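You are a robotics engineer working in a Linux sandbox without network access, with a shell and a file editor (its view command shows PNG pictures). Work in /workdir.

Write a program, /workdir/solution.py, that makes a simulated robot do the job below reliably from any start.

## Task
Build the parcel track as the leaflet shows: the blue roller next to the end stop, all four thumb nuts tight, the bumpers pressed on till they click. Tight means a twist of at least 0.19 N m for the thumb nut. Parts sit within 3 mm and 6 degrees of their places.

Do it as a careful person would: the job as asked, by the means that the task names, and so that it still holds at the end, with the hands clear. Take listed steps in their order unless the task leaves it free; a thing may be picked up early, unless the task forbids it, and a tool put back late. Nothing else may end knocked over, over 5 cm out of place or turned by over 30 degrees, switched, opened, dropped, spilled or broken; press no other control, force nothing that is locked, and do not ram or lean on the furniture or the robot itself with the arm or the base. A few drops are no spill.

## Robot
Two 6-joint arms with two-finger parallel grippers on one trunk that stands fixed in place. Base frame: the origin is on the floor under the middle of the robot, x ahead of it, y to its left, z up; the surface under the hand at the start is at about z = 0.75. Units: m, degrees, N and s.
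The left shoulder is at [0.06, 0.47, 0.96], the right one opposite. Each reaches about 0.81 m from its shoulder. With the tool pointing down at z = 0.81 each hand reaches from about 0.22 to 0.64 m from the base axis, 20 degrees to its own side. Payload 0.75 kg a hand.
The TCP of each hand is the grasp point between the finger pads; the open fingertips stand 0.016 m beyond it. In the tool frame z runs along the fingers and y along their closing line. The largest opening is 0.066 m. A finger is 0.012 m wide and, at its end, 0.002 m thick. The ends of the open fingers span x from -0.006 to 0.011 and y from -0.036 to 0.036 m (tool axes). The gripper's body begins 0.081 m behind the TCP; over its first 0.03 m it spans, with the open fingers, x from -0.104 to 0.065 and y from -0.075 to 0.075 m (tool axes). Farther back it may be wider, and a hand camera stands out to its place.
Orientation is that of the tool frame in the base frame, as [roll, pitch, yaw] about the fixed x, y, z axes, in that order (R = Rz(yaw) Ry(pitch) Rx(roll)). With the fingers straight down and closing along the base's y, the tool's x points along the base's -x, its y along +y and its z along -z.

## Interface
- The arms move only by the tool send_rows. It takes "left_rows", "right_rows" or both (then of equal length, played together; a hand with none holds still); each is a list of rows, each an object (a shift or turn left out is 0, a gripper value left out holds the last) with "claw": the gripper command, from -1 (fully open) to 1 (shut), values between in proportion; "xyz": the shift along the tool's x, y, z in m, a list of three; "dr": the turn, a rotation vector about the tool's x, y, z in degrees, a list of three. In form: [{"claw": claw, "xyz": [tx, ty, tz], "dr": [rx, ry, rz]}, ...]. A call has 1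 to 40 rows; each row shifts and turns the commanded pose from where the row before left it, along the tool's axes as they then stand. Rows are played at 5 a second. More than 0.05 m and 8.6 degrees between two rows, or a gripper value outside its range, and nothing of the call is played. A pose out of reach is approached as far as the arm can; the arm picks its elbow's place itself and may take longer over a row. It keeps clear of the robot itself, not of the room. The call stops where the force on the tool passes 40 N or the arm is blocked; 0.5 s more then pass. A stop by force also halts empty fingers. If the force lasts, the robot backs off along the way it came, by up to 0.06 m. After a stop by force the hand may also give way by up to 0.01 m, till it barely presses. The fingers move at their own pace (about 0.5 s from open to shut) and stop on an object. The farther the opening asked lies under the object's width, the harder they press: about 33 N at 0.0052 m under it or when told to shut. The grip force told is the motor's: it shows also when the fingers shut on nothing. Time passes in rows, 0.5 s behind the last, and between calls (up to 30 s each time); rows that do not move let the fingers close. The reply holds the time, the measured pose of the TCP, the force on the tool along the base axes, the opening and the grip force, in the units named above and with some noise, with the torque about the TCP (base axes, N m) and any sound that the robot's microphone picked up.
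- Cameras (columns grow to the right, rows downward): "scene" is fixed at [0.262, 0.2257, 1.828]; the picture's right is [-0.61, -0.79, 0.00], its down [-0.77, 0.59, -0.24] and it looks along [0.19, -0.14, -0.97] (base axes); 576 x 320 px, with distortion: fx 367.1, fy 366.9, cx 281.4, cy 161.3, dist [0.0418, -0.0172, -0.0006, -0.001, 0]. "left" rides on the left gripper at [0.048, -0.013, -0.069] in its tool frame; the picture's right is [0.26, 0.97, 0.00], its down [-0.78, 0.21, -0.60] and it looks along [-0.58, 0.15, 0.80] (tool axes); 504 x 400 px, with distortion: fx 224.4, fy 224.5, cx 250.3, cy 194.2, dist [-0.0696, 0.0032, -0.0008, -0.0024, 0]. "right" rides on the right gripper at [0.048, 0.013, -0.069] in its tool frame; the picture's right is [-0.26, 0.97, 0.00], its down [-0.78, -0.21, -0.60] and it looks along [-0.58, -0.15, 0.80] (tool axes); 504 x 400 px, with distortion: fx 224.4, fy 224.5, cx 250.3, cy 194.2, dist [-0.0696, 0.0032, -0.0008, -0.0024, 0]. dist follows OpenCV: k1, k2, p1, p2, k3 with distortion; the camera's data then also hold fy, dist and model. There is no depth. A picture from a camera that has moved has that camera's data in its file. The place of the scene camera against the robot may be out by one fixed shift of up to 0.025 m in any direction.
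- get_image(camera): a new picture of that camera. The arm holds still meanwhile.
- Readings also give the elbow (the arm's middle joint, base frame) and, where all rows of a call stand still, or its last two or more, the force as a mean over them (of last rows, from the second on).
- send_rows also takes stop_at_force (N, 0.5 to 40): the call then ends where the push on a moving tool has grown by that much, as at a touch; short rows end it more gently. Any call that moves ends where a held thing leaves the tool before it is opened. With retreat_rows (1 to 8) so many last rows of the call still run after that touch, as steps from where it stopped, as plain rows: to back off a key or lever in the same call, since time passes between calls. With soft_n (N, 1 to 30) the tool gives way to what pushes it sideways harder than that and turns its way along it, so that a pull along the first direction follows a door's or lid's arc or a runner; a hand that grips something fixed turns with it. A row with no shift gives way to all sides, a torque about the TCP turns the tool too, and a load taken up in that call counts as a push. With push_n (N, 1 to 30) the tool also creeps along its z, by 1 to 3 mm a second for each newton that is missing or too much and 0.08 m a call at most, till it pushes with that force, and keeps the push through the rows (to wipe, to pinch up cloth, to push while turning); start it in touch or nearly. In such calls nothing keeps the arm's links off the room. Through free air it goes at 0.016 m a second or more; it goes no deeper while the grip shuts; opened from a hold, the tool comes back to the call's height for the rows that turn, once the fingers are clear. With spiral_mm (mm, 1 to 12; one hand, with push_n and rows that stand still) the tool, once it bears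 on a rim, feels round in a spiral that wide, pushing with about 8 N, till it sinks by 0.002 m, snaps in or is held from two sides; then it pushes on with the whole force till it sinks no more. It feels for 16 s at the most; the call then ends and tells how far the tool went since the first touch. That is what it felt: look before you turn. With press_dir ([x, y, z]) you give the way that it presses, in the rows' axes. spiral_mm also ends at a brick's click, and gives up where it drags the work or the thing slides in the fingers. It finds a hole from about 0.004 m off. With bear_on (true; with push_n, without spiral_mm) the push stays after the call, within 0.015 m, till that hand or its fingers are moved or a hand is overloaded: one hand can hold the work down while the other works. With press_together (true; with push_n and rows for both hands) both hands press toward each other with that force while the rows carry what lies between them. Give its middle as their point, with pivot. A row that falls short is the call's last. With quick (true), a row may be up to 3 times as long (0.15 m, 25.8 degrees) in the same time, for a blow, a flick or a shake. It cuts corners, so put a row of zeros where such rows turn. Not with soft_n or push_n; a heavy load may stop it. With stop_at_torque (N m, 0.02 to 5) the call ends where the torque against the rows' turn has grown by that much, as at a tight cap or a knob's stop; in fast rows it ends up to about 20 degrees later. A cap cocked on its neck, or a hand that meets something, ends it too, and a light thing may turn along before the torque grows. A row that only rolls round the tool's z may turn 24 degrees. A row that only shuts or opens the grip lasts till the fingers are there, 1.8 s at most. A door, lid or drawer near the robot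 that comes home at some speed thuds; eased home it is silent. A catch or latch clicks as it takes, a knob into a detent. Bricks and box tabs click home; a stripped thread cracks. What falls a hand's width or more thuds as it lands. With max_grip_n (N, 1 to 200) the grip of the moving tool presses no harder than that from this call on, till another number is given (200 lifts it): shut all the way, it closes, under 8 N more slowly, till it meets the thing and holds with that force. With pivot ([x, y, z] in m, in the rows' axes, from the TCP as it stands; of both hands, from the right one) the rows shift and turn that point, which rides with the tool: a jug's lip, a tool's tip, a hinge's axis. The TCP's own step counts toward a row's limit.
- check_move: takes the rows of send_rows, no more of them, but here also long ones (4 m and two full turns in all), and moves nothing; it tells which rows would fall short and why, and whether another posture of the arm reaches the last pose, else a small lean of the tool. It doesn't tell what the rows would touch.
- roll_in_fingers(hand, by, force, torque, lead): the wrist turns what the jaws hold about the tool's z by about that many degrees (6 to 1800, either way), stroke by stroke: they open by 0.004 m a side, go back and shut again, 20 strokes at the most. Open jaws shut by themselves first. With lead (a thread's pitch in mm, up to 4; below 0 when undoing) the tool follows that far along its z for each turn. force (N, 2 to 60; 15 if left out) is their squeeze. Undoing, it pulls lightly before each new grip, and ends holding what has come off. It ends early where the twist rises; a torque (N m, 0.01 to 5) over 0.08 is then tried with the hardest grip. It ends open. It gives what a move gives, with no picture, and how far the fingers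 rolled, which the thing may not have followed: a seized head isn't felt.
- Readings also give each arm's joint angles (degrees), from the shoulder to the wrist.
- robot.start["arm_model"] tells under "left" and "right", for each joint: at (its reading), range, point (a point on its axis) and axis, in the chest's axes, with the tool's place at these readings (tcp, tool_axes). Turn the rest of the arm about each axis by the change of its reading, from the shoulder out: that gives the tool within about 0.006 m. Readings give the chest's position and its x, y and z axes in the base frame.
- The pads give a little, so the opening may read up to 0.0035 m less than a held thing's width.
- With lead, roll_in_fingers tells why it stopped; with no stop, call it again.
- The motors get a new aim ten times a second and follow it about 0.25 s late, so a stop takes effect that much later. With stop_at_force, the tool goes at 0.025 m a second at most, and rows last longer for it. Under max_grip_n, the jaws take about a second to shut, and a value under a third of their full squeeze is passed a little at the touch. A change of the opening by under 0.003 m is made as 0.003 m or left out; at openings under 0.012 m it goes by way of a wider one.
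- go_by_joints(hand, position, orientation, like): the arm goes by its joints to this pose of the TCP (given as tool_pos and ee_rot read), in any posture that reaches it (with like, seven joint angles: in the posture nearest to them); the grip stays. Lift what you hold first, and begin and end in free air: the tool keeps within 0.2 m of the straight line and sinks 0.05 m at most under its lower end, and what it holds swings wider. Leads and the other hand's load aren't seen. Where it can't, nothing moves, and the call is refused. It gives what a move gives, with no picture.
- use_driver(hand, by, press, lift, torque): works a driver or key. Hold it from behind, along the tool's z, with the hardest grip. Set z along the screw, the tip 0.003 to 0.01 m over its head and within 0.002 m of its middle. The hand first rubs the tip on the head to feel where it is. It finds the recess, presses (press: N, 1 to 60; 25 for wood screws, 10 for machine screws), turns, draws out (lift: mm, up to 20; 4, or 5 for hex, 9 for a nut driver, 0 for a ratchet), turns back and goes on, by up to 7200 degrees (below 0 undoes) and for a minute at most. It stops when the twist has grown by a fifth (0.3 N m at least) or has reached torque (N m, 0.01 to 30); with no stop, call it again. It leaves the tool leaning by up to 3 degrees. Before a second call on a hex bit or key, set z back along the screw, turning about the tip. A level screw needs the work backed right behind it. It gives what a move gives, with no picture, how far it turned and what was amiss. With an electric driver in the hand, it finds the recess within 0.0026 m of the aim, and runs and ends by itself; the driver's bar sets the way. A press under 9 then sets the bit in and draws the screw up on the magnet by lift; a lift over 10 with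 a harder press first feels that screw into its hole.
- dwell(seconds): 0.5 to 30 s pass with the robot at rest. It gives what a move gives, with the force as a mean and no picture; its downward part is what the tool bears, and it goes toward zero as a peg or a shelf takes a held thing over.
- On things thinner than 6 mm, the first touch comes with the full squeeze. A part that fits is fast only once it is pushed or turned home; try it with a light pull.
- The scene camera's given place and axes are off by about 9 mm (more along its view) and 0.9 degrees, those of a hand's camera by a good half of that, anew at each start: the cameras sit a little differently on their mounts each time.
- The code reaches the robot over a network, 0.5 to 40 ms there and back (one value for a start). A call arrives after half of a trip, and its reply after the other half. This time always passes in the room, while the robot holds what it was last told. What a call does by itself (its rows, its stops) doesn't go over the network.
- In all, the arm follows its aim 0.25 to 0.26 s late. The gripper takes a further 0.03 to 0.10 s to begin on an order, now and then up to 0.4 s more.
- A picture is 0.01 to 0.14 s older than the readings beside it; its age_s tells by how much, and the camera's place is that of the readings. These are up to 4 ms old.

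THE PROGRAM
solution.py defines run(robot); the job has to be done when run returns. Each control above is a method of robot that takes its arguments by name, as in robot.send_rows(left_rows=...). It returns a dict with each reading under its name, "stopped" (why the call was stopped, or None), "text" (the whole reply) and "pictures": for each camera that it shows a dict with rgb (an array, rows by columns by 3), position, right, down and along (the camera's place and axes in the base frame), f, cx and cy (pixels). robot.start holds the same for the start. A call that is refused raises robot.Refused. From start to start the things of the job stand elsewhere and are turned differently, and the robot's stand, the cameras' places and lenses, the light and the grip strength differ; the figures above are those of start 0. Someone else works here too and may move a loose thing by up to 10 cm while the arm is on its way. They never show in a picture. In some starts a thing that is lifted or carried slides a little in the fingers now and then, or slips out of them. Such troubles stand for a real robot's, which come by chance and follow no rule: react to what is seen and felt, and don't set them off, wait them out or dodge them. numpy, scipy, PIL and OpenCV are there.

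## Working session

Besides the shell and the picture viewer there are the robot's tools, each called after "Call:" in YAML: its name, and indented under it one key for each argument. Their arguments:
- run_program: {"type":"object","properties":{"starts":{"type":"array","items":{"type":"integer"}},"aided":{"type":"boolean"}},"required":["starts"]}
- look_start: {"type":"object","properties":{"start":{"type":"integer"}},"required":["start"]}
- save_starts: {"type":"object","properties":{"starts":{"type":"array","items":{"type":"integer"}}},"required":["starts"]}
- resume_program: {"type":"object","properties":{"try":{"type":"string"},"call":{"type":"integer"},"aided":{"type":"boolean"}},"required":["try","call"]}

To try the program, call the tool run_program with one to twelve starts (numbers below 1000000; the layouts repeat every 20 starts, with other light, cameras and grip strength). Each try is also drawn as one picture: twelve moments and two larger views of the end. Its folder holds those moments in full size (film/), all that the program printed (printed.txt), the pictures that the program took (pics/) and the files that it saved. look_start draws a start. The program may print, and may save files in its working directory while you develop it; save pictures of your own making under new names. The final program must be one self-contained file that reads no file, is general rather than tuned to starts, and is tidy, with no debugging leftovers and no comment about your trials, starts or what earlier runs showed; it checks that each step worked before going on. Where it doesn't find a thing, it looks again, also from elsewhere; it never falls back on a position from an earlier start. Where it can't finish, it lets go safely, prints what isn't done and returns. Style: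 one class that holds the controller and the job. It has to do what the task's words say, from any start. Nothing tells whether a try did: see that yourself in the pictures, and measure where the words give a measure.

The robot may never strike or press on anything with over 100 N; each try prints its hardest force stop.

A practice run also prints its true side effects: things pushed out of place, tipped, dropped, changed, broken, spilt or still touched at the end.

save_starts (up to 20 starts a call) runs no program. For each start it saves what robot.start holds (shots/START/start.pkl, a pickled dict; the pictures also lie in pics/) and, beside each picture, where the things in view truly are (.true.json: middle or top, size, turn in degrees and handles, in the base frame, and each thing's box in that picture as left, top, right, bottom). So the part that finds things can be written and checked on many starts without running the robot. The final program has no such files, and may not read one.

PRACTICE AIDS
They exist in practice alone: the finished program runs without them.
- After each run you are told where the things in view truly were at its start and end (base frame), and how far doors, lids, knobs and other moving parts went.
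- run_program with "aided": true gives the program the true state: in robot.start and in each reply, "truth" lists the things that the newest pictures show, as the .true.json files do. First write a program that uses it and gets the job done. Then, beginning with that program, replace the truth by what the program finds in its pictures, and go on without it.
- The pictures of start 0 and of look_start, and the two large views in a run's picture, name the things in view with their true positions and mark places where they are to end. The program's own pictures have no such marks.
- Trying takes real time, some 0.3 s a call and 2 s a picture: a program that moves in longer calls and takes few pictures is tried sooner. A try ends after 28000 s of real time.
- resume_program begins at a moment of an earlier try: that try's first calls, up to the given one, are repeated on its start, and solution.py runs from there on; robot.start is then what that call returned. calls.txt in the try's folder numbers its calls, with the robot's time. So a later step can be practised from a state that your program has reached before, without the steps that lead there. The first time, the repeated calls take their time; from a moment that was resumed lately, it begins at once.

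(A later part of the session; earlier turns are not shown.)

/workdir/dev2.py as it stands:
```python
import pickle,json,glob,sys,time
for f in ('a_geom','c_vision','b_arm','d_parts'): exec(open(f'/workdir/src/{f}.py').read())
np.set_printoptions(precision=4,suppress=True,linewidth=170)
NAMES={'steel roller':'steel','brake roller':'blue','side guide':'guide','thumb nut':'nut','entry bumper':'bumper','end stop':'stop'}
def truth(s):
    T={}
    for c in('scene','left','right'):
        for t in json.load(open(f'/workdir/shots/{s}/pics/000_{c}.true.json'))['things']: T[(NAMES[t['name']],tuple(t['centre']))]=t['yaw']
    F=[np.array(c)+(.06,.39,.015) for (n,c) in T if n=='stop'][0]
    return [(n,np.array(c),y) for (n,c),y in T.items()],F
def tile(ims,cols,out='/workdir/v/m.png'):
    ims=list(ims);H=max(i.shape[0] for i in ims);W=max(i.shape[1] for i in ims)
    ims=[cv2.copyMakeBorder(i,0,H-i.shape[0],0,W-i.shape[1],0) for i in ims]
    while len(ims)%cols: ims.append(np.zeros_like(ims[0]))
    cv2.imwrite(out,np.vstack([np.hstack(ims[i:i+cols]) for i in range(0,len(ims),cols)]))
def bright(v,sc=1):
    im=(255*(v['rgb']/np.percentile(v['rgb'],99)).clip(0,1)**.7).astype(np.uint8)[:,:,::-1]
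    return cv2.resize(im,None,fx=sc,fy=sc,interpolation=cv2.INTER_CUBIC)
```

```bash
cd /workdir; tail -n +301 src/f_job.py; cat src/g_zflow.py
```

```text
                        best = min(best, (cost + self.effort(other(giver), H @ S @ G, relief, 0.05), H, S),
                                   key=rating)
        return best

    def hand_over(self, giver, taker, name, G):
        """Pass a long part from hand to hand, low over the mat; G is the taker's grasp."""
        body = self.bodies[name]
        grip = inverse(body["pose"])
        cost, H, S = self.meeting(giver, name, grip, G)
        if H is None:
            raise RuntimeError(f"the hands cannot meet to pass {name} on")
        self.travel(giver, H @ grip)
        self.look(giver, name)
        body["pose"] = body["pose"] @ S
        hover = self.where(name) @ G @ pose((0, 0, -0.04))
        self.travel(taker, pose((0, 0.07 * SIDE[taker], 0)) @ hover, claw=-1)
        self.glide(taker, hover, 0.015)
        if not self.look(taker, name):
            self.glide(taker, pose((0, 0.07 * SIDE[taker], 0)) @ hover, 0.015)
            raise RuntimeError(f"{name} does not show in the other hand")
        self.grip(taker, name, G, -G[:3, 2])
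        self.jaws(giver, self.opening[giver] + 0.018)
        self.held[giver] = None
        self.attach(taker, name)
        self.glide(giver, self.where(giver) @ pose((0, 0, -0.035)))
        self.glide(giver, pose((0, 0.07 * SIDE[giver], 0.01)) @ self.where(giver), 0.02)
        self.park(giver)

    def fetch(self, name, goal, hands=HANDS):
        """Get a part into a hand that can bring it to the goal, and tell which that is."""
        kind, here = self.bodies[name]["kind"], self.lying(name)
        direct = {hand: self.plan(hand, name, [here, goal]) for hand in hands}
        hand = min(hands, key=lambda h: direct[h][0])
        ways = [(direct[hand][0], hand, None)]
        if direct[hand][0] > 4 and KINDS[kind]["spins"] is not EZ:
            for giver, taker in (HANDS, HANDS[::-1]):
                first = self.plan(giver, name, [here], passing=True)
                for roll in (0, 43) if kind == "guide" and first[1] is not None else (0,):
                    second = self.plan(taker, name, [goal], passing=True, roll=roll)
                    cost = first[0] / 2 + second[0] + roll / 15
                    if cost < min(ways, key=rating)[0]:
                        cost += self.meeting(giver, name, first[1], second[1])[0] / 3
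                        ways.append((cost, taker, (giver, first, second)))
        cost, hand, passing = min(ways, key=rating)
        if not np.isfinite(cost):
            raise RuntimeError(f"neither hand can bring {name} to its place")
        picker, first = passing[:2] if passing else (hand, direct[hand])
        self.park(other(picker))
        self.pick(picker, name, *first[1:])
        if passing:
            self.hand_over(picker, hand, name, passing[2][1])
        return hand

    def attach(self, hand, name):
        """The fingers have shut on a part, which centres it and squares it to them."""
        tool = self.where(hand)
        local = inverse(tool) @ self.where(name)
        along = self.axis(name) @ tool[:3, :3]
        square = Rotation.align_vectors([along * (1, 0, 1)], [along])[0].as_matrix()
        local = pose(local[:3, 3] * (1, 0, 1), square @ local[:3, :3])
        self.put(name, hand, tool @ local, (1.2, 0.4, 1.2), (0.8, 2, 0.8), tool[:3, :3])
        self.held[hand] = name

    def release(self, hand, name, parent, T):
        """Let go of a part that is to come to rest at T, and draw back."""
        kind, G = self.bodies[name]["kind"], inverse(self.bodies[name]["pose"])
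        up = unit(np.cross(self.where(name)[:3, 0], self.where(hand)[:3, 1])) if KINDS[kind]["spins"] is not EZ else EZ
        self.relax(hand)
        self.jaws(hand, self.room(kind, G))
        self.held[hand] = None
        self.put(name, parent, T, 1.5, 1.2)
        self.glide(hand, pose(0.035 * up * np.sign(up[2])) @ self.where(hand), 0.006)

    def line_up(self, hand, name, seat, entry, U=None):
        """Bring a held part just over its seat; returns the tool's pose for a shift of the part from that seat.

        The other hand's camera comes to watch a long part from the side."""
        body = self.bodies[name]
        for relief in (self.relief(), self.relief() - 0.004, None):
            if U is None:
                U = self.stance(hand, body["kind"], self.where("frame") @ seat, inverse(body["pose"]), relief)[1]
        if U is None:
            raise RuntimeError(f"the {hand} hand cannot bring {name} to its place")
        turned = inverse(self.where("frame")) @ U

        def over(height, aside=(0, 0)):
            return self.where("frame") @ pose((*aside, height)) @ turned @ inverse(body["pose"])

        self.travel(hand, over(entry + 0.016))
        if KINDS[body["kind"]]["spins"] is not EZ:
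            self.face(other(hand), self.landmark(other(hand), name, seat), 0.17, self.axis(name))
        self.frame_seen = False
        for attempt in range(3):
            self.watch(hand, name)
            if self.miss(hand, over(entry + 0.006)) < 0.002:
                break
            if not attempt:
                self.settle(hand, over(entry + 0.013), 0.003, 1)
            self.glide(hand, over(entry + 0.006), 0.005)
            self.settle(hand, over(entry + 0.006))
        if not self.frame_seen:
            raise RuntimeError("the frame is not where it was")
        return over

    def landmark(self, hand, name, seat):
        """The point to look at when a part goes into its seat: its middle or, of a guide, the hand's own end."""
        own_end = SIDE[hand] * STUD_Y * (self.bodies[name]["kind"] == "guide")
        return carry(self.where("frame"), seat[:3, 3] + (0, own_end, 0.01))

    def watch(self, hand, name, touched=False):
        """Look how a held part sits in the fingers and over the frame; a touch may have turned it in them."""
        if not self.holds(hand, name):
            raise RuntimeError(f"{name} has slipped out of the {hand} hand")
        body, attended = self.bodies[name], not self.at_home(other(hand))
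        if touched or attended:
            swing = lever(body["pose"][:3, 3] - (0, 0, 0.011))
            play = spread((1, 0, 0.7) if attended else (0.3, 0, 0.3), (0, 2 if touched else 1, 0))
            self.cov[body["span"], body["span"]] += swing @ play @ swing.T
        from_aside = attended and self.look(other(hand), name)
        self.look(hand, name, wary=not from_aside)

    def ends_over(self, name, seat):
        """Where a part's two ends are from the middle of its seat, in the frame's axes."""
        return carry(inverse(self.where("frame")) @ self.where(name), self.ends(name)) - seat[:3, 3]

    def height_over(self, name, seat):
        return self.ends_over(name, seat)[:, 2].max()

    def lower(self, hand, name, seat, over, height, aside):
        """Whether a held part goes down to a height over its seat."""
        self.glide(hand, over(height - 0.0045, aside), 0.004, free=False)
        self.watch(hand, name, touched=True)
        return self.height_over(name, seat) < height

    def thread(self, hand, name, seat, entry, heights):
        """Lower a held part into its seat by stages. Where it lands on the rim, lift it and try a little aside;
        a part that spans the rails also gives way to the rail on which one end has caught."""
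        over, shift = self.line_up(hand, name, seat, entry), 0.0
        body = self.bodies[name]
        spans, lie = body["kind"] in ("steel", "blue", "stop"), self.axis(name) @ self.where(hand)[:3, :3]
        for attempt in range(14):
            aside = beside(attempt) * (0.3 if spans else 1, 1) + (shift, 0)
            self.settle(hand, over(entry + 0.004, aside), 0.001)
            if all(self.lower(hand, name, seat, over, height, aside * (height == heights[0])) for height in heights):
                return
            low, high = sorted(self.ends_over(name, seat), key=lambda end: end[2])
            if spans and high[2] > low[2] + 0.003:
                shift = np.clip(shift - 0.0011 * np.sign(high[0]), -0.003, 0.003)
            self.glide(hand, raised(self.where(hand), entry + 0.004 - (low[2] + high[2]) / 2), 0.005, free=False)
            if self.axis(name) @ self.where(hand)[:3, :3] @ lie < np.cos(np.radians(20)):
                raise RuntimeError(f"{name} has turned in the fingers")
            self.glide(hand, over(entry + 0.008), 0.005)
            self.watch(hand, name, touched=True)
        raise RuntimeError(f"{name} does not go into its place")

    def sits(self, name, seat):
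        """Whether both ends of a part are at their places in a seat."""
        ends = carry(inverse(seat) @ inverse(self.where("frame")) @ self.where(name), self.ends(name))
        if KINDS[self.bodies[name]["kind"]]["spins"] is EZ:
            return np.linalg.norm(ends.mean(0)) < 0.004
        return (np.abs(np.abs(ends) - np.abs(self.ends(name))) < (0.004, 0.003, 0.0027)).all()

    def confirm(self, hand, name, seat):
        """See that a part sits in its seat, if need be from other sides too."""
        poses, seated = [], self.where("frame") @ seat
        for attempt in range(3):
            if attempt:
                self.park(other(hand))
                T = self.face(hand, self.landmark(hand, name, seat), 0.15, self.axis(name), poses)
                poses += [] if T is None else [T]
            view = self.picture(hand if self.at_home(other(hand)) else other(hand))
            self.measure(view, "frame")
            self.put(name, "frame", self.where("frame") @ seat, 1.0, 0.6)
            if self.measure(view, name, 0.4, ASKEW):
                seated = self.where(name)
                if self.sits(name, seat):
                    self.put(name, "frame", self.where("frame") @ seat, 1.0, 0.6)
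                    self.bodies[name]["fitted"] = True
                    return
        self.put(name, "frame", seated, 3, 2)
        raise RuntimeError(f"{name} does not sit in its place")

    def free_spots(self, name, relief):
        """Where a part can be laid down: where it came from or, but for the end stop, on the mat before the frame."""
        body = self.bodies[name]
        shape, spots = KINDS[body["kind"]], [body["rest"]] if "rest" in body else []
        if body["kind"] == "stop":
            return spots
        half = shape["size"][2] / 2
        footprint = skin(shape["solids"], 0.005) * (1, 1, 0) + (0, 0, 0.0125 - half)
        spots += [self.where("bench") @ pose((x, y, MAT_TOP - RAIL_TOP + half), turn(EZ, 90))
                  for x in np.arange(-0.131, -0.22, -0.021) for y in np.arange(-0.24, 0.25, 0.04)]
        return [T for T in spots if not self.intrusion(relief, carry(T, footprint)).any()]

    def set_down(self, hand, name, next_grasp=None, spots=None):
        """Lay a held part on a free spot, which suits the (hand, grasp) that is to take it next. Where its grasp
        won't do for that, it falls the last millimetres, or lands on one end and swings level in the fingers."""
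        body, relief, best = self.bodies[name], self.relief(), (np.inf, None, None)
        kind, spots = body["kind"], spots or self.free_spots(name, relief)
        tilts = [] if self.round(name) else [(0.002, tilt) for tilt in (-12, 12, -24, 24, -36, 36)]
        for drop, tilt in [(0, 0), (0.006, 0), *tilts, (0.012, 0), (0.02, 0)]:
            swing = motion(np.r_[0, 0, 0, np.radians(tilt) * EY], (0, 0, 0.011))
            for T in spots:
                cost, U = self.stance(hand, kind, raised(T, drop), inverse(body["pose"]) @ swing, relief)
                if next_grasp and cost < best[0]:
                    cost += min(99, self.stance(next_grasp[0], kind, T, next_grasp[1], relief)[0])
                best = min(best, (cost, U, T), key=rating)
            if best[1] is not None:
                break
        _, U, T = best
        if U is None:
            raise RuntimeError(f"there is no room to put {name} down")
        above = 0.03 + 0.7 * KINDS[kind]["size"][0] * np.sin(np.radians(abs(tilt)))
        self.travel(hand, raised(U, above) @ inverse(body["pose"]) @ swing)
        for attempt in range(8):
            self.watch(hand, name, touched=bool(attempt))
            low = pose((*3 * beside(attempt), -0.002)) @ U @ inverse(body["pose"]) @ swing
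            self.settle(hand, raised(low, above), 0.002, 2)
            self.glide(hand, low, 0.004, free=False)
            if self.where(hand)[2, 3] < low[2, 3] + 0.007 or tilt or attempt == 7:
                break
            self.glide(hand, raised(low, above), 0.006)
        body["pose"] = inverse(swing) @ body["pose"]
        self.release(hand, name, None, pose(np.r_[self.where(name)[:2, 3], T[2, 3]], U[:3, :3]))
        self.look(hand, name)

    # ------------------------------------------------------------ the job

    def fit_long(self, name, seat):
        """Put a roller, the end stop or a guide into its seat; a guide slides down its studs by itself."""
        kind = self.bodies[name]["kind"]
        entry = dict(stop=STOP_DEPTH, guide=STUD_TOP).get(kind, ROLLER_ENTRY)
        drop = 0 if kind != "guide" else 0.014 if seat[0, 3] > 0 else 0.004
        hand = self.fetch(name, self.where("frame") @ raised(seat, drop))
        heights = [entry - drop - 0.004, 0.0035]
        self.thread(hand, name, raised(seat, drop), entry - drop, heights[heights[0] < 0.006:])
        self.release(hand, name, "frame", self.where("frame") @ seat)
        self.confirm(hand, name, seat)
        self.park(other(hand))

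    def steps(self):
        """The kinds of parts with their seats, in the leaflet's order."""
        slots = [pose((0, y, -0.008)) for y in SLOT_Y]
        roller = self.choose("steel", 0)
        near = sum(self.plan("left", roller, [self.where("frame") @ slot])[0] < 3.5 for slot in slots[:6])
        return ([("steel", slot) for slot in slots[:near][::-1] + slots[near:6]]
                + [("blue", slots[6]), ("stop", pose((0, STOP_Y, 0.031 - STOP_DEPTH)))]
                + [("guide", pose((x, 0, 0.007), turn(EZ, 90))) for x in (RAIL_X, -RAIL_X)]
                + [("nut", pose((x, y, 0.023))) for y in (-STUD_Y, STUD_Y) for x in (RAIL_X, -RAIL_X)]
                + [("bumper", pose((x, PEG_Y, 0.011))) for x in (RAIL_X, -RAIL_X)])

    def loose(self, *kinds):
        return [name for name in self.parts(*kinds) if not self.bodies[name]["fitted"]]

    def choose(self, kind, attempt):
        """The part to fit next; one that was left unfinished on the frame comes first."""
        for dip in (0.92, 0.75, 0.98):
            if not self.loose(kind):
                self.survey()
                self.seek(kind, dip=dip)
        middle = carry(self.where("frame"), (RAIL_X if kind == "guide" else -0.15, 0, 0))
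        names = sorted(self.loose(kind), key=lambda name: np.linalg.norm(self.where(name)[:3, 3] - middle))
        if not names:
            raise RuntimeError(f"no {KINDS[kind]['title']} is to be found")
        return next((name for name in names if self.bodies[name]["parent"]), names[attempt % len(names)])

    def dropped_in(self, kind, seat):
        """Look whether a part that has gone missing is in its seat; tells whether that finishes the step."""
        T = self.where("frame") @ seat
        name, hand = self.enter(kind, T), HANDS[int(T[1, 3] < 0)]
        body = self.bodies[name]
        self.put(name, "frame", T, (2, 2, 4), 2)
        self.face(hand, self.landmark(hand, name, seat), 0.15, self.axis(name))
        body["lost"] = self.look(hand, name, wary=False) < 0.55
        body["fitted"] = not body["lost"] and not self.round(name) and self.sits(name, seat)
        return body["fitted"]

    def fit(self, kind, seat, attempt):
        """One try at filling a seat."""
        for hand in HANDS:
            self.bias[hand][:] = 0
            if self.adrift[hand]:
                self.park(hand)
        begun = any(self.bodies[name]["parent"] for name in self.loose(kind))
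        if attempt and self.missing(kind) and not begun and self.dropped_in(kind, seat):
            return
        dict(nut=self.fit_nut, bumper=self.fit_bumper).get(kind, self.fit_long)(self.choose(kind, attempt), seat)
        self.jostle()

    def accomplish(self, kind, seat):
        for attempt in range(7):
            try:
                if attempt:
                    self.let_go()
                    self.survey()
                return self.fit(kind, seat, attempt)
            except self.troubles as trouble:
                reason = str(trouble)
        raise RuntimeError(reason)

    def let_go(self):
        """Put down what the hands hold, or leave it where it sticks, and take them out of the way."""
        for hand in sorted(HANDS, key=lambda h: self.held[h] is not None):
            name, low = self.held[hand], self.where(hand)[2, 3] < RAIL_TOP + 0.08
            self.relax(hand)
            if not name or not self.holds(hand, name):
                if name:
                    self.held[hand], self.bodies[name]["lost"] = None, True
                self.jaws(hand, self.opening[hand] + 0.01)
            elif low and self.round(name) and not self.comes_up(hand):
                self.release(hand, name, "frame", pose(self.where(name)[:3, 3]))
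                low = False
            if low:
                self.glide(hand, raised(self.where(hand), 0.035), 0.006)
            if self.held[hand]:
                self.set_down(hand, name)
            self.park(hand)

    def build(self):
        try:
            self.prepare()
            for kind, seat in self.steps():
                self.accomplish(kind, seat)
        except self.troubles as trouble:
            print(f"Stopped: {trouble}.")
        try:
            self.let_go()
        except self.troubles as trouble:
            print(f"The hands are not clear: {trouble}.")
        for kind, shape in KINDS.items():
            missing = shape["count"] - len(self.parts(kind)) + len(self.loose(kind))
            if missing:
                print(f"Not fitted: {missing} x {shape['title']}.")
```

```bash
cd /workdir; cat src/g_nuts.py; cat src/x_dev.py; cat e14.py; cat mk.sh
```

```text
    # ------------------------------------------------------------ nuts and bumpers

    def take(self, hand, name, G):
        """Pick up a small part with grasp G. Where it lies badly for that, move it to a better spot first."""
        kind = self.bodies[name]["kind"]
        cost, U = self.stance(hand, kind, self.lying(name), G, self.relief([name]))
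        if cost > 5:
            plans = {mover: self.plan(mover, name, [self.lying(name)]) for mover in HANDS}
            mover = min(HANDS, key=lambda h: plans[h][0])
            if plans[mover][1] is None:
                raise RuntimeError(f"neither hand can get at {name}")
            self.park(other(mover))
            self.pick(mover, name, *plans[mover][1:])
            self.set_down(mover, name, (hand, G))
            cost, U = self.stance(hand, kind, self.lying(name), G, self.relief([name]))
        if U is None:
            raise RuntimeError(f"the {hand} hand cannot get at {name}")
        self.park(other(hand))
        self.pick(hand, name, G, U)

    def inspect(self, name):
        """Look at a nut on the mat from close by, and take it to lie in the way that explains the picture best."""
        at, solids, best = self.where(name)[:3, 3], KINDS["nut"]["solids"], (1.15, None)
        hand, region = HANDS[int(at[1] < 0)], np.add.outer(at[:2], (-0.02, 0.02))
        self.park(other(hand))
        self.face(hand, at, 0.15, dip=0.8)
        view = self.picture(hand)
        self.measure(view, "frame")
        camera, bench, others = self.where(view["name"]), self.where("bench"), self.setting(view, name)
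        for height, turns in postures("nut", toppled=True):
            for R in turns:
                for score, T in search(view, camera, solids, MAT_TOP + height, region, [R], 0.0025, bench)[:1]:
                    fit = align(view, camera, [(solids, T)], others, T[:3, 3], spread((3, 3, 1), (0.5, 0.5, 6)), 200)
                    T = motion(fit["twist"] * (1, 1, 0, 0, 0, 1), T[:3, 3]) @ T
                    best = max(best, (score + fit["share"] - 0.08 * (R[2, 2] < 0.9), T), key=rating)
        if best[1] is not None:
            self.put(name, None, best[1], (2, 2, 0.3), (0.3, 0.3, 4))

    def tipping(self, hand, name, tilt, goal):
        """The best way for a hand to bring a nut from one tilt to another, such that it can go on from there:
        the effort, the hand, the grasp and the nut's first and last pose."""
        relief, here, opening = self.relief([name]), self.where(name), self.room("nut")
        places, best = [], (np.inf, hand, None, None, None)
        for spot, yaw in itertools.product([here] + self.free_spots(name, relief)[::3], range(0, 360, 15)):
            V = pose((*spot[:2, 3], MAT_TOP + NUT_RESTS[goal]), turn(EZ, yaw) @ turn(EY, goal))
            onward = tipping_grasps(goal, NEXT_TILT[goal], [10], [0.002]) if goal else []
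            places.append((min((self.effort(hand, V @ G, relief, opening) for _, G in onward), default=0), V))
        for cost, G in tipping_grasps(tilt, goal):
            more, U = self.stance(hand, "nut", here, G, relief)
            for later, V in places:
                total = cost + more + later
                if total < best[0] and total + self.effort(hand, V @ G) < best[0]:
                    best = min(best, (total + self.effort(hand, V @ G, relief, opening), hand, G, U, V), key=rating)
        return best

    def stand_up(self, name):
        """See that a nut stands on its collar. A toppled one is righted by a quarter turn at a time, and is moved
        first where it lies badly for that."""
        for _ in range(6):
            self.inspect(name)
            tilt = min(NUT_RESTS, key=lambda angle: abs(np.cos(np.radians(angle)) - self.axis(name)[2]))
            if not tilt:
                return
            ways = [min((self.tipping(hand, name, tilt, goal) for hand in HANDS), key=rating)
                    for goal in (NEXT_TILT[tilt], tilt)]
            _, hand, G, U, V = ways[int(ways[0][0] > ways[1][0] + 8)]
            if G is None:
                break
            self.park(other(hand))
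            self.pick(hand, name, G, U)
            self.set_down(hand, name, spots=[V])
        raise RuntimeError(f"{name} cannot be stood up")

    def arc(self, hand, centre, G, relief):
        """The best clockwise stroke that grasp G can make about an upright axis: its cost, its first and last
        heading, and those of its easiest stretch."""
        headings, best = np.arange(0, -720, -2.5), (np.inf, 0, 0)
        costs = [min(1e6, self.effort(hand, pose(centre, turn(EZ, a)) @ G, relief, self.room("nut")))
                 for a in headings[:144]]
        sums = np.cumsum(np.r_[0, costs, costs])

        def means(steps):
            return (sums[steps + 1:] - sums[:-steps - 1]) / (steps + 1)

        for steps in range(5, 61):
            first = means(steps)[:144].argmin()
            if means(steps)[first] < 1e3:
                best = min(best, (60 / steps + means(steps)[first] / 4, first, steps))
        cost, first, steps = best
        fewer = min(steps, 18)
        easy = first + means(fewer)[first:first + steps - fewer + 1].argmin()
        return cost, headings[[first, first + steps]], headings[[easy, easy + fewer]]

    def spanner(self, name, seat):
        """The hand and the grasp that turn a nut on its stud best."""
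        centre, relief = carry(self.where("frame"), seat[:3, 3]), self.relief([name])
        cost, hand, G = min(((cost / 3 + self.arc(hand, centre, G, relief)[0], hand, G)
                             for hand in HANDS for cost, G in self.grasps("nut")), key=rating)
        if not np.isfinite(cost):
            raise RuntimeError(f"neither hand can turn {name} on its stud")
        return hand, G

    def heading(self, hand, G, near):
        """The heading, as near to a given one as whole turns allow, that the hand gives a nut held with grasp G."""
        R = self.where(hand)[:3, :3] @ G[:3, :3].T
        return near + (np.degrees(np.arctan2(R[1, 0], R[0, 0])) - near + 180) % 360 - 180

    def swing(self, hand, centre, G, last, free=True, opening=None):
        """Take the tool round an upright axis to a heading, once the fingers have an opening.
        Tells how far it went clockwise."""
        first = self.heading(hand, G, last)
        path = [self.reach(hand, pose(centre, turn(EZ, heading)) @ G, 0.006)
                for heading in np.linspace(first, last, int(abs(last - first) / 7.9) + 2)[1:]]
        if opening is None:
            self.drive(hand, path, free)
        else:
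            self.drive(hand, path, free, claw_for(opening), pause=2)
        return first - self.heading(hand, G, last)

    def twist(self, hand):
        """The clockwise twist about the upright that the hand exerts, joint friction included."""
        return self.last[hand + "_torque"][2]

    def start_nut(self, hand, name, seat):
        """Set a held nut on its stud and turn it till a light pull shows that the thread has taken."""
        body = self.bodies[name]
        centre = carry(self.where("frame"), seat[:3, 3])
        cost, _, (first, last) = self.arc(hand, centre + THREAD * EZ, inverse(body["pose"]), self.relief())
        if not np.isfinite(cost):
            raise RuntimeError(f"{name} sits badly in the fingers")
        over = self.line_up(hand, name, seat, NUT_ENTRY, pose(centre, turn(EZ, first)))
        for attempt in range(12):
            G = inverse(body["pose"])
            axis = (over(THREAD, beside(attempt)) @ body["pose"])[:3, 3]
            self.settle(hand, over(NUT_ENTRY + 0.004, beside(attempt)))
            for depth in (0.003, 0.005, 0.007):
                self.glide(hand, over(THREAD - depth, beside(attempt)), 0.003, free=False)
                if self.height_over(name, seat) < THREAD + 0.0006 or self.last[hand + "_contact_force"][2] > 9:
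                    break
            body.update(turned=self.swing(hand, axis - depth * EZ, G, last, free=False), running=None)
            if not self.comes_up(hand) and self.holds(hand, name):
                self.jaws(hand, self.room("nut"))
                self.held[hand] = None
                return self.put(name, "frame", self.where("frame") @ raised(seat, THREAD), (0.3, 0.3, 0.5), 0.3)
            self.glide(hand, raised(self.where(hand), 0.007), 0.004)
            self.swing(hand, axis + (NUT_ENTRY + 0.005 - THREAD) * EZ, G, first)
            self.watch(hand, name, touched=True)
        raise RuntimeError(f"{name} does not take on its stud")

    def screw(self, hand, name, seat, G):
        """Turn a started nut down stroke by stroke, till the twist has grown well beyond what is asked for.

        The last strokes are made in short steps, whose twists are held against that of the freely running nut.
        Where the strokes drag the frame, the hand leans a little the other way."""
        body, beyond, origin = self.bodies[name], 0, self.where(name)[:3, 3]
        _, wide, easy = self.arc(hand, carry(self.where("frame"), seat[:3, 3]), G, self.relief([name]))
        for _ in range(250):
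            left = 360 * THREAD / PITCH - body["turned"]
            height = max(0, PITCH * left / 360)
            self.put(name, "frame", self.where("frame") @ raised(seat, height), (0.3, 0.3, 0.6), 0.3)
            if beyond > 0.12 or left < -900:
                break
            probing = left < (70 if body["running"] is not None else 600)
            first, last = easy if probing else wide
            self.swing(hand, self.where(name)[:3, 3], G, first, opening=self.room("nut"))
            self.jostle()
            self.look(hand, name, wary=False)
            centre, twists = self.where(name)[:3, 3], []
            self.settle(hand, pose(centre, turn(EZ, first)) @ G, 0.0015, 2)
            centre = centre + np.clip(0.5 * (origin - centre), -0.002, 0.002) * (1, 1, 0)
            steps = max(3, int(np.ceil((first - last) / 7.5)))
            for heading in np.linspace(first, last, steps + 1)[1:] if probing else [max(last, first - left + 55)]:
                body["turned"] += self.swing(hand, centre, G, heading, free=False, opening=None if twists else 0)
                if not self.holds(hand, name):
                    raise RuntimeError(f"{name} is not between the fingers")
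                twists.append(self.twist(hand))
                if probing and body["running"] is not None:
                    beyond += max(0, twists[-1] - body["running"] - TIGHT)
                if beyond > 0.12:
                    break
            if probing and body["running"] is None:
                body["running"] = np.percentile(twists, 75)
        self.jaws(hand, self.room("nut"))
        self.glide(hand, raised(self.where(hand), 0.03), 0.006)
        if beyond <= 0.12:
            raise RuntimeError(f"{name} does not get tight")

    def fit_nut(self, name, seat):
        hand, G = self.spanner(name, seat)
        if self.bodies[name]["parent"] == "frame":
            heading = self.arc(hand, carry(self.where("frame"), seat[:3, 3]), G, self.relief([name]))[2][0]
            self.seize(hand, name, G, pose(self.where(name)[:3, 3], turn(EZ, heading)))
        else:
            self.stand_up(name)
            self.take(hand, name, G)
            self.start_nut(hand, name, seat)
        self.screw(hand, name, seat, G)
        self.confirm(hand, name, seat)

    def clicked(self):
        return "snap" in self.heard or "click" in self.heard

    def push_home(self, hand, name, seat):
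        """Bear on a bumper's top with the shut fingertips, harder and harder, till it clicks."""
        if not self.look(hand, name) or np.linalg.norm(self.ends_over(name, seat).mean(0)[:2]) > 0.005:
            self.bodies[name]["lost"] = True
            raise RuntimeError(f"{name} is not on its peg")
        R = self.where(hand)[:3, :3]
        tip = min(FINGERTIP @ R.T, key=lambda corner: corner[2])
        home = pose(carry(self.where("frame") @ seat, (0, 0, KINDS["bumper"]["size"][2] / 2)) - tip, R)
        self.glide(hand, raised(home, 0.02), claw=1)
        self.settle(hand, raised(home, 0.018))
        self.glide(hand, home, 0.004, free=False)
        for newtons in (10, 16, 21, 25, 28, 31, 33, 33):
            if not self.clicked() and self.where(hand)[2, 3] > home[2, 3] - 0.005:
                self.press(hand, newtons)
        self.relax(hand)
        self.glide(hand, raised(home, 0.028), 0.006, free=False)
        self.jaws(hand, 0.066)
        if not self.clicked():
            raise RuntimeError(f"{name} does not click")

    def fit_bumper(self, name, seat):
        """Slip a bumper over its peg, and press it on from above, since it would slide in the fingers."""
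        plans = {hand: self.plan(hand, name, [self.where("frame") @ seat]) for hand in HANDS}
        hand = min(HANDS, key=lambda h: plans[h][0])
        _, G, U = plans[hand]
        if G is None:
            raise RuntimeError(f"neither hand can bring {name} to its peg")
        if self.bodies[name]["parent"] == "frame":
            self.travel(hand, U @ raised(G, 0.04), claw=-1)
        else:
            self.take(hand, name, G)
            self.heard = ""
            self.thread(hand, name, seat, PEG_TOP, [PEG_TOP - 0.0035])
            for newtons in (8, 12):
                self.press(hand, newtons)
            self.release(hand, name, "frame", self.where("frame") @ raised(seat, 0.003))
        if not self.clicked():
            self.push_home(hand, name, seat)
        self.confirm(hand, name, seat)
import pickle,time
np.set_printoptions(precision=4,suppress=True,linewidth=170)
NAMES={'steel roller':'steel','brake roller':'blue','side guide':'guide','thumb nut':'nut','entry bumper':'bumper','end stop':'stop'}
STD='clock,tool_pos,ee_rot,contact_force,torque,opening,gripper_force,joint angles,elbow,chest position,chest axes,truth,mean force,right joints allow a turn about the tool\'s z of,left joints allow a turn about the tool\'s z of,'.split(',')
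def mmdeg(d): return '[%s|%s]'%(' '.join('%.1f'%(x*1e3) for x in d[:3]),' '.join('%.1f'%np.degrees(x) for x in d[3:]))
RING=[]
class Dev(ParcelTrack):
    def __init__(s,robot,state=None):
        s.n=0;s.truth=[];s.moves=[];s.sends=[];s.logf=open('log.txt','w');s.calls=0
        class R:
            start=robot.start;Refused=robot.Refused
            def __getattr__(_,k):
                def f(**kw):
                    r=getattr(robot,k)(**kw);s.calls+=1;s.truth=r.get('truth',s.truth)
                    if k=='get_image': s.raw=r['pictures'][kw['camera']]
                    else:
                        ex=[l for l in r['text'].split('\n') if l.split(':')[0].replace('left_','').replace('right_','') not in STD]
                        if ex or r['stopped']: s.log('  TEXT',k,ex,r['stopped'])
                    return r
                return f
        if state: s.adrift=dict.fromkeys(HANDS,False);s.frame_seen=False;s.__dict__.update(state);s.robot=R();s.troubles=(RuntimeError,ValueError,robot.Refused);s.moves=[];s.sends=[]
        else: super().__init__(R())
    def checkpoint(s,tag):
        d={k:v for k,v in s.__dict__.items() if k not in('robot','troubles','logf','moves','sends','raw')};d['last']={k:v for k,v in s.last.items() if k!='pictures'}
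        pickle.dump(d,open('ck_%s.pkl'%tag,'wb'));s.log('CHECKPOINT',tag)
    def believe(s,hand,aim):
        if hand in s.aim: s.log('  BELIEVE',hand,np.round(np.degrees(aim-s.aim[hand]),1))
        super().believe(hand,aim)
    def log(s,*a): print('%d %.0f'%(s.calls,s.last['clock']),*a,file=s.logf,flush=True)
    def picture(s,eye):
        v=super().picture(eye);s.n+=1;v['n']=s.n
        im=(255*(v['rgb']/np.percentile(v['rgb'],99)).clip(0,1)**.7).astype(np.uint8)[:,:,::-1]
        v['im']=cv2.resize(im,None,fx=2,fy=2,interpolation=cv2.INTER_CUBIC);s.flush(v)
        RING.append((s.n,pickle.dumps(dict(raw=s.raw,eye=eye,truth=s.truth,state={k:getattr(s,k) for k in('q','opening','held','mount','aim')},cov=s.cov.astype(np.float32),bodies={k:{a:b for a,b in d.items() if a!='solids'} for k,d in s.bodies.items()}))));del RING[:-14]
        if eye=='scene': open('v%03d.pkl'%s.n,'wb').write(RING[-1][1])
        return v
    def spill(s):
        for n,b in RING: open('v%03d.pkl'%n,'wb').write(b)
    def flush(s,v): cv2.imwrite('v%03d.jpg'%v['n'],v['im'] if v['name'][0]=='s' else v['im'][::-1,::-1])
    def err(s,name):
        k=s.bodies[name].get('kind');p=s.where(name)[:3,3]
        c=[np.array(t['centre']) for t in s.truth if NAMES.get(t['name'])==k]
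        return np.round((p-min(c,key=lambda c:np.linalg.norm(c-p)))*1e3,1) if c else ''
    def tru(s,name):
        k=s.bodies[name].get('kind');p=s.where(name)[:3,3];c=[t for t in s.truth if NAMES.get(t['name'])==k]
        return {a:b for a,b in min(c,key=lambda t:np.linalg.norm(np.array(t['centre'])-p)).items() if a not in('box','name','size')} if c else None
    def measure(s,v,name,*a,**k):
        t=time.process_time();r=super().measure(v,name,*a,**k);f=v['fit']
        s.log('  v%03d'%v['n'],v['name'][0],name,'ok' if r else 'NO','%.2f'%f['share'],f['count'],mmdeg(f['twist']),'far %.1f'%f.get('far',0),'SHIFTED' if v['shifted'] else '',s.err(name) if 'kind' in s.bodies[name] else '','%.1fs'%(time.process_time()-t))
        for p,g in zip(f.get('pixels',[]),f.get('good',[])): cv2.circle(v['im'],tuple(np.round(((p+.5)*2-.5)*16).astype(int)),18,((0,255,0) if name=='frame' else (255,255,0)) if g else (0,0,255),-1,cv2.LINE_AA,4)
        s.flush(v);return r
    def drive(s,hand,path,free=True,claw=None,pause=0):
        q0=s.q[hand];way=s.lead(hand,path)[1];super().drive(hand,path,free,claw,pause)
        s.moves.append((hand,q0,path[-1],s.aim[hand],s.q[hand],way,len(path),free,s.held[hand],s.last[hand+'_contact_force']))
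        s.log('    drive',hand[0],len(path),mmdeg(difference(s.where(hand),s.tool_at(hand,path[-1]))),np.round(np.degrees(s.q[hand]-path[-1]),2),way.astype(int),'F',s.last[hand+'_contact_force'])
    def send(s,hand,aims,claws=None,free=True):
        q0=s.q[hand];a0=s.aim[hand];super().send(hand,aims,claws,free)
        s.sends.append(dict(hand=hand,q0=q0,a0=a0,aims=aims,q=s.q[hand],F=s.last[hand+'_contact_force'],T=s.last[hand+'_torque'],t=s.last['clock'],call=s.calls,held=s.held[hand],op=s.opening[hand]))
    def fit(s,kind,seat,attempt):
        if not attempt: s.k=getattr(s,'k',0)+1
        s.log('STEP',s.k,kind,seat[:3,3],attempt)
        try: super().fit(kind,seat,attempt)
        except Exception as e:
            s.spill();import traceback;s.log('FAIL',s.k,kind,e,[f.name for f in traceback.extract_tb(e.__traceback__) if f.name not in('f','fit')]);s.fails=getattr(s,'fails',0)+1
            if s.fails>12: raise SystemError('too many')
            raise
        s.checkpoint('%02d'%s.k)
    def let_go(s):
        try: super().let_go()
        except RuntimeError as e:
            import traceback;s.log('FAIL','let_go',e,[f.name for f in traceback.extract_tb(e.__traceback__) if f.name not in('f','fit')]);raise
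    def twist(s,hand):
        r=super().twist(hand);n=[n for n in s.parts('nut') if 'turned' in s.bodies[n] and np.linalg.norm(s.where(n)[:3,3]-s.where(hand)[:3,3])<.04]
        s.log('    tw %.2f'%r,'turned %.0f'%s.bodies[n[0]]['turned'] if n else '',s.last[hand+'_torque'],s.last[hand+'_contact_force'],s.opening[hand]);return r
    def look(s,eye,name,wary=True):
        r=super().look(eye,name,wary)
        if s.bodies[name]['kind']=='nut' and 'turned' in s.bodies[name] and s.bodies[name]['parent']=='frame': s.log('    NUT',s.tru(name),'%.0f'%s.bodies[name]['turned'],'at',np.round(s.where(name)[:3,3],4))
        return r
    def dump(s):
        for h in HANDS: s.log(h,'offset',np.round(np.degrees(s.bodies[h]['offset']),2),'base',mmdeg(difference(s.where(h+' base'),shoulder(h))),'mount',mmdeg(difference(s.bodies[h+' camera']['pose'],s.mount[h])))
        if 'frame' in s.bodies: s.log('frame',mmdeg(difference(s.where('frame'),np.eye(4))))
def traced(n):
    def f(s,*a,**k):
        s.log('>',n,*[x for x in a if isinstance(x,(str,float,int))]);r=getattr(ParcelTrack,n)(s,*a,**k)
        if n=='plan' and r[1] is not None: s.log('  plan %.1f'%r[0],'grasp',np.round(r[1][:3,3]*1e3),'tool z',np.round((r[2]@r[1])[:3,2],2),'q',np.round(np.degrees(s.solve(a[0],r[2]@r[1]))))
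        if n in('jaws','press','relax'): s.log('    op',s.opening[a[0]],s.last[a[0]+'_gripper_force'],'F',s.last[a[0]+'_contact_force'],s.last[a[0]+'_torque'],'at',np.round(s.where(a[0])[:3,3],4))
        if n in('height_over','misfit'): s.log('    '+n+' %.1f'%(r*1e3))
        if n=='face': s.log('    face',a[0],*(('dist %.0f'%(1e3*np.linalg.norm(carry(r,s.mount[a[0]][:3,3])-a[1])),np.round(r[:3,:3]@LINE_OF_SIGHT,2),np.round(np.degrees(s.q[a[0]]))) if r is not None else ('NONE',)))
        if n=='sits': s.log('    sits',r,np.round(1e3*(np.abs(carry(inverse(a[1])@inverse(s.where('frame'))@s.where(a[0]),s.ends(a[0])))-np.abs(s.ends(a[0]))).ravel(),1))
        if n=='spanner': s.log('  spanner',r[0],'lean %.1f'%np.degrees(np.arccos(-r[1][2,2])),r[1][:3,3],*s.arc(r[0],carry(s.where('frame'),a[1][:3,3]),r[1],s.relief([a[0]])))
        if n in('inspect','set_down'): m=a[n=='set_down'];s.log('    AXIS',np.round(s.axis(m),2),s.err(m),s.tru(m))
        if n.startswith('fit_'): s.log('DONE',a[0],s.tru(a[0]))
        return r
    setattr(Dev,n,f)
for n in 'fetch grip find_fingers find_frame learn_arm spot plan pick insert thread line_up release jaws press relax park height_over travel hand_over fit_long fit_nut fit_bumper screw start_nut take spanner sits confirm face survey seek push_home seize comes_up set_down inspect stand_up dropped_in'.split():
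    if hasattr(ParcelTrack,n): traced(n)
def run(robot):
    import base64,zlib
    s=Dev(robot,pickle.loads(zlib.decompress(base64.b64decode(STATE))) if 'STATE' in globals() else None)
    try: experiment(s)
    except Exception:
        import traceback;s.spill();print(traceback.format_exc().splitlines()[-1]);s.log(traceback.format_exc())
    s.dump()
def experiment(s):
    k=s.k
    for kind,seat in s.todo[k:k+4]: s.accomplish(kind,seat)
    print('done')
#!/bin/bash
# mk.sh experiment.py [checkpoint.pkl]
cd /workdir; cat src/a_geom.py src/c_vision.py src/b_arm.py src/d_parts.py src/e_core.py src/f_job.py src/g_*.py src/x_dev.py $1 > solution.py 2>/dev/null
[ -n "$2" ] && python3 -c "
import base64,zlib,pickle,sys
b=open('$2','rb').read();print('\nSTATE=%r'%base64.b64encode(zlib.compress(b)).decode());print('resume at call',pickle.loads(b)['calls'],file=sys.stderr)" >> solution.py
python3 -c "import ast;ast.parse(open('solution.py').read())"
```

```bash
cd /workdir; ls runs | tail -30; ls runs/037_start177 | grep -v '^v' | head -40; grep -n "FAIL\|STEP" runs/037_start177/log.txt | tail -30; cat t93.py; cat lg.sh; cat dev3.py
```

```text
031_start108
031_start122
032_start122
033_start122
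034_start140
034_start141
034_start142
034_start144
034_start145
034_start146
034_start147
034_start148
034_start150
034_start153
034_start155
034_start157
035_start157
036_start155
037_start143
037_start149
037_start151
037_start152
037_start154
037_start156
037_start158
037_start159
037_start162
037_start173
037_start175
037_start177
calls.txt
ck_00.pkl
ck_01.pkl
ck_02.pkl
ck_03.pkl
ck_04.pkl
ck_05.pkl
ck_06.pkl
ck_07.pkl
ck_08.pkl
ck_09.pkl
ck_10.pkl
ck_11.pkl
ck_12.pkl
ck_13.pkl
film
film.png
log.txt
pics
printed.txt
solution.py
284:111 238 STEP 4 steel [ 0.     0.046 -0.008] 0
350:135 287 STEP 5 steel [ 0.     0.092 -0.008] 0
418:161 339 STEP 6 steel [ 0.     0.138 -0.008] 0
491:187 395 STEP 7 blue [ 0.    -0.138 -0.008] 0
595:227 487 STEP 8 stop [ 0.    -0.182  0.005] 0
680:263 543 STEP 9 guide [0.076 0.    0.007] 0
769:297 603 STEP 10 guide [-0.076  0.     0.007] 0
836:321 645 STEP 11 nut [ 0.076 -0.115  0.023] 0
871:330 670 FAIL 11 nut nut 2 is not where it was ['fit_nut', 'take', 'pick', 'seize']
897:337 683 STEP 11 nut [ 0.076 -0.115  0.023] 1
913:339 692 FAIL 11 nut neither hand can get at nut 4 ['fit_nut', 'take']
939:346 710 STEP 11 nut [ 0.076 -0.115  0.023] 2
1188:467 985 STEP 12 nut [-0.076 -0.115  0.023] 0
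1382:558 1216 STEP 13 nut [0.076 0.115 0.023] 0
1398:560 1224 FAIL 13 nut neither hand can get at nut 4 ['fit_nut', 'take']
1422:567 1239 STEP 13 nut [0.076 0.115 0.023] 1
1652:675 1503 STEP 14 nut [-0.076  0.115  0.023] 0
1670:678 1518 FAIL 14 nut neither hand can get at nut 4 ['fit_nut', 'take']
1693:685 1533 STEP 14 nut [-0.076  0.115  0.023] 1
1709:687 1543 FAIL 14 nut neither hand can get at nut 4 ['fit_nut', 'take']
1732:694 1558 STEP 14 nut [-0.076  0.115  0.023] 2
1748:696 1568 FAIL 14 nut neither hand can get at nut 4 ['fit_nut', 'take']
1772:703 1583 STEP 14 nut [-0.076  0.115  0.023] 3
1788:705 1593 FAIL 14 nut neither hand can get at nut 4 ['fit_nut', 'take']
1812:712 1608 STEP 14 nut [-0.076  0.115  0.023] 4
1828:714 1618 FAIL 14 nut neither hand can get at nut 4 ['fit_nut', 'take']
1852:721 1631 STEP 14 nut [-0.076  0.115  0.023] 5
1868:723 1641 FAIL 14 nut neither hand can get at nut 4 ['fit_nut', 'take']
1892:730 1654 STEP 14 nut [-0.076  0.115  0.023] 6
1908:732 1664 FAIL 14 nut neither hand can get at nut 4 ['fit_nut', 'take']
# feasibility of tipping
import sys
from fake import *
rng=np.random.default_rng(int(sys.argv[1]))
class Done(Exception): pass
for n in (0,2,7,13):
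    s=setup(n);stub(s)
    for k in s.parts('steel','blue','guide','stop'): s.bodies[k]['lost']=True
    for tr in range(9):
        name=s.parts('nut')[tr%4];T0=s.where(name);tilt=(180,90,43)[tr%3]
        while 1:
            T=pose((*(T0[:2,3]+rng.uniform(-.07,.07,2)),MAT_TOP+NUT_RESTS[tilt]),turn(EZ,rng.uniform(0,360))@turn(EY,tilt))
            if not s.taken('nut',T,name) and inside(carry(inverse(s.where('bench')),T[:3,3]),MAT): break
        s.put(name,None,T,1,1);out=[];t=time.time()
        def pick(h,nm,G,U): s._h,s._G=h,G;out.append('%s pick lean %.0f eff %.1f'%(h,np.degrees(np.arccos(-(U@G)[2,2]))*-np.sign((U@G)[2,0]),s.effort(h,U@G,s.relief([nm]),.036)))
        def sd(h,nm,spots): V=spots[0];s.put(nm,None,V,1,1);out.append('put %.0f eff %.1f'%(np.degrees(np.arccos(-(V@s._G)[2,2]))*-np.sign((V@s._G)[2,0]),s.effort(h,V@s._G,s.relief([nm]),.036)))
        s.pick,s.set_down=pick,sd
        try:
            s.inspect=s.park=lambda n:0;s.stand_up(name)
        except RuntimeError as e: out.append('INFEASIBLE')
        print(n,np.round(T[:2,3],2),(180,90,43)[tr%3],*out,'%.1fs'%(time.time()-t),flush=True);s.put(name,None,T0,1,1)
#!/bin/bash
# lg.sh run from to : compact log between call numbers
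awk -v a=$2 -v b=$3 '$1+0>=a && $1+0<=b' runs/$1/log.txt | grep -vE "> (plan|travel|height_over|jaws|relax|park)" | sed -E 's/ \[[-0-9. ]+\] \[[-01 ]+\] F/ F/; s/ +/ /g; s/ [0-9.]+s$//' | cut -c1-${4:-150}
# rebuild the controller state of a dumped picture, offline
import pickle,json,glob,sys,time,os
src=''.join(open(f'/workdir/src/{f}.py').read() for f in ('a_geom','c_vision','b_arm','d_parts','e_core','f_job'))
for f in sorted(glob.glob('/workdir/src/g_*.py')): src+=open(f).read()
exec(src)
from dev2 import tile,bright,NAMES
np.set_printoptions(precision=4,suppress=True,linewidth=170)
def mmdeg(d): return '[%s|%s]'%(' '.join('%.1f'%(x*1e3) for x in d[:3]),' '.join('%.1f'%np.degrees(x) for x in d[3:]))
def load(f):
    d=pickle.load(open(f,'rb'));s=ParcelTrack.__new__(ParcelTrack)
    s.__dict__.update(d['state']);s.cov=d['cov'].astype(float);s.bodies=d['bodies'];s.truth=d['truth'];s.frame_seen=0
    if 'bench' not in s.bodies: s.add('bench',None,s.where('frame'),np.zeros((6,6)))
    s.bodies['bench']['solids']=bench_solids()
    for k,b in s.bodies.items():
        if k=='frame': b['solids']=frame_solids()
        elif 'kind' in b: b['solids']=KINDS[b['kind']]['solids']
    class R:
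        def get_image(_,camera): return dict(pictures={camera:d['raw']})
    s.robot=R();v=s.picture(d['eye']);return s,v
def overlay(v,fit,im=None,sc=2):
    if im is None: im=bright(v,sc)
    for p,g in zip(fit.get('pixels',[]),fit.get('good',[])): cv2.circle(im,tuple(np.round(((p+.5)*sc-.5)*16).astype(int)),16,(255,255,0) if g else (0,0,255),-1,cv2.LINE_AA,4)
    return im
def plot(x,ys,title='',W=380,H=230,vl=(),yr=None,cols=((0,0,255),(0,150,0),(255,0,0),(0,0,0),(200,0,200),(0,160,200))):
    im=np.full((H,W,3),255,np.uint8);ys=np.atleast_2d(ys);lo,hi=yr or (np.nanmin(ys),np.nanmax(ys));x=np.asarray(x)
    X=lambda a:(np.asarray(a)-x.min())/np.ptp(x)*(W-1);Y=lambda a:H-5-(a-lo)/(hi-lo+1e-12)*(H-25)
    for a in vl: cv2.line(im,(int(X(a)),0),(int(X(a)),H),(190,190,190))
    for y,c in zip(ys,cols): cv2.polylines(im,[np.round(np.c_[X(x),Y(y)]*16).astype(np.int32)],False,c,1,cv2.LINE_AA,4)
    cv2.putText(im,'%s  y %.3g..%.3g'%(title,lo,hi),(3,13),0,.42,(0,0,0));cv2.rectangle(im,(0,0),(W-1,H-1),(0,0,0));return im
```

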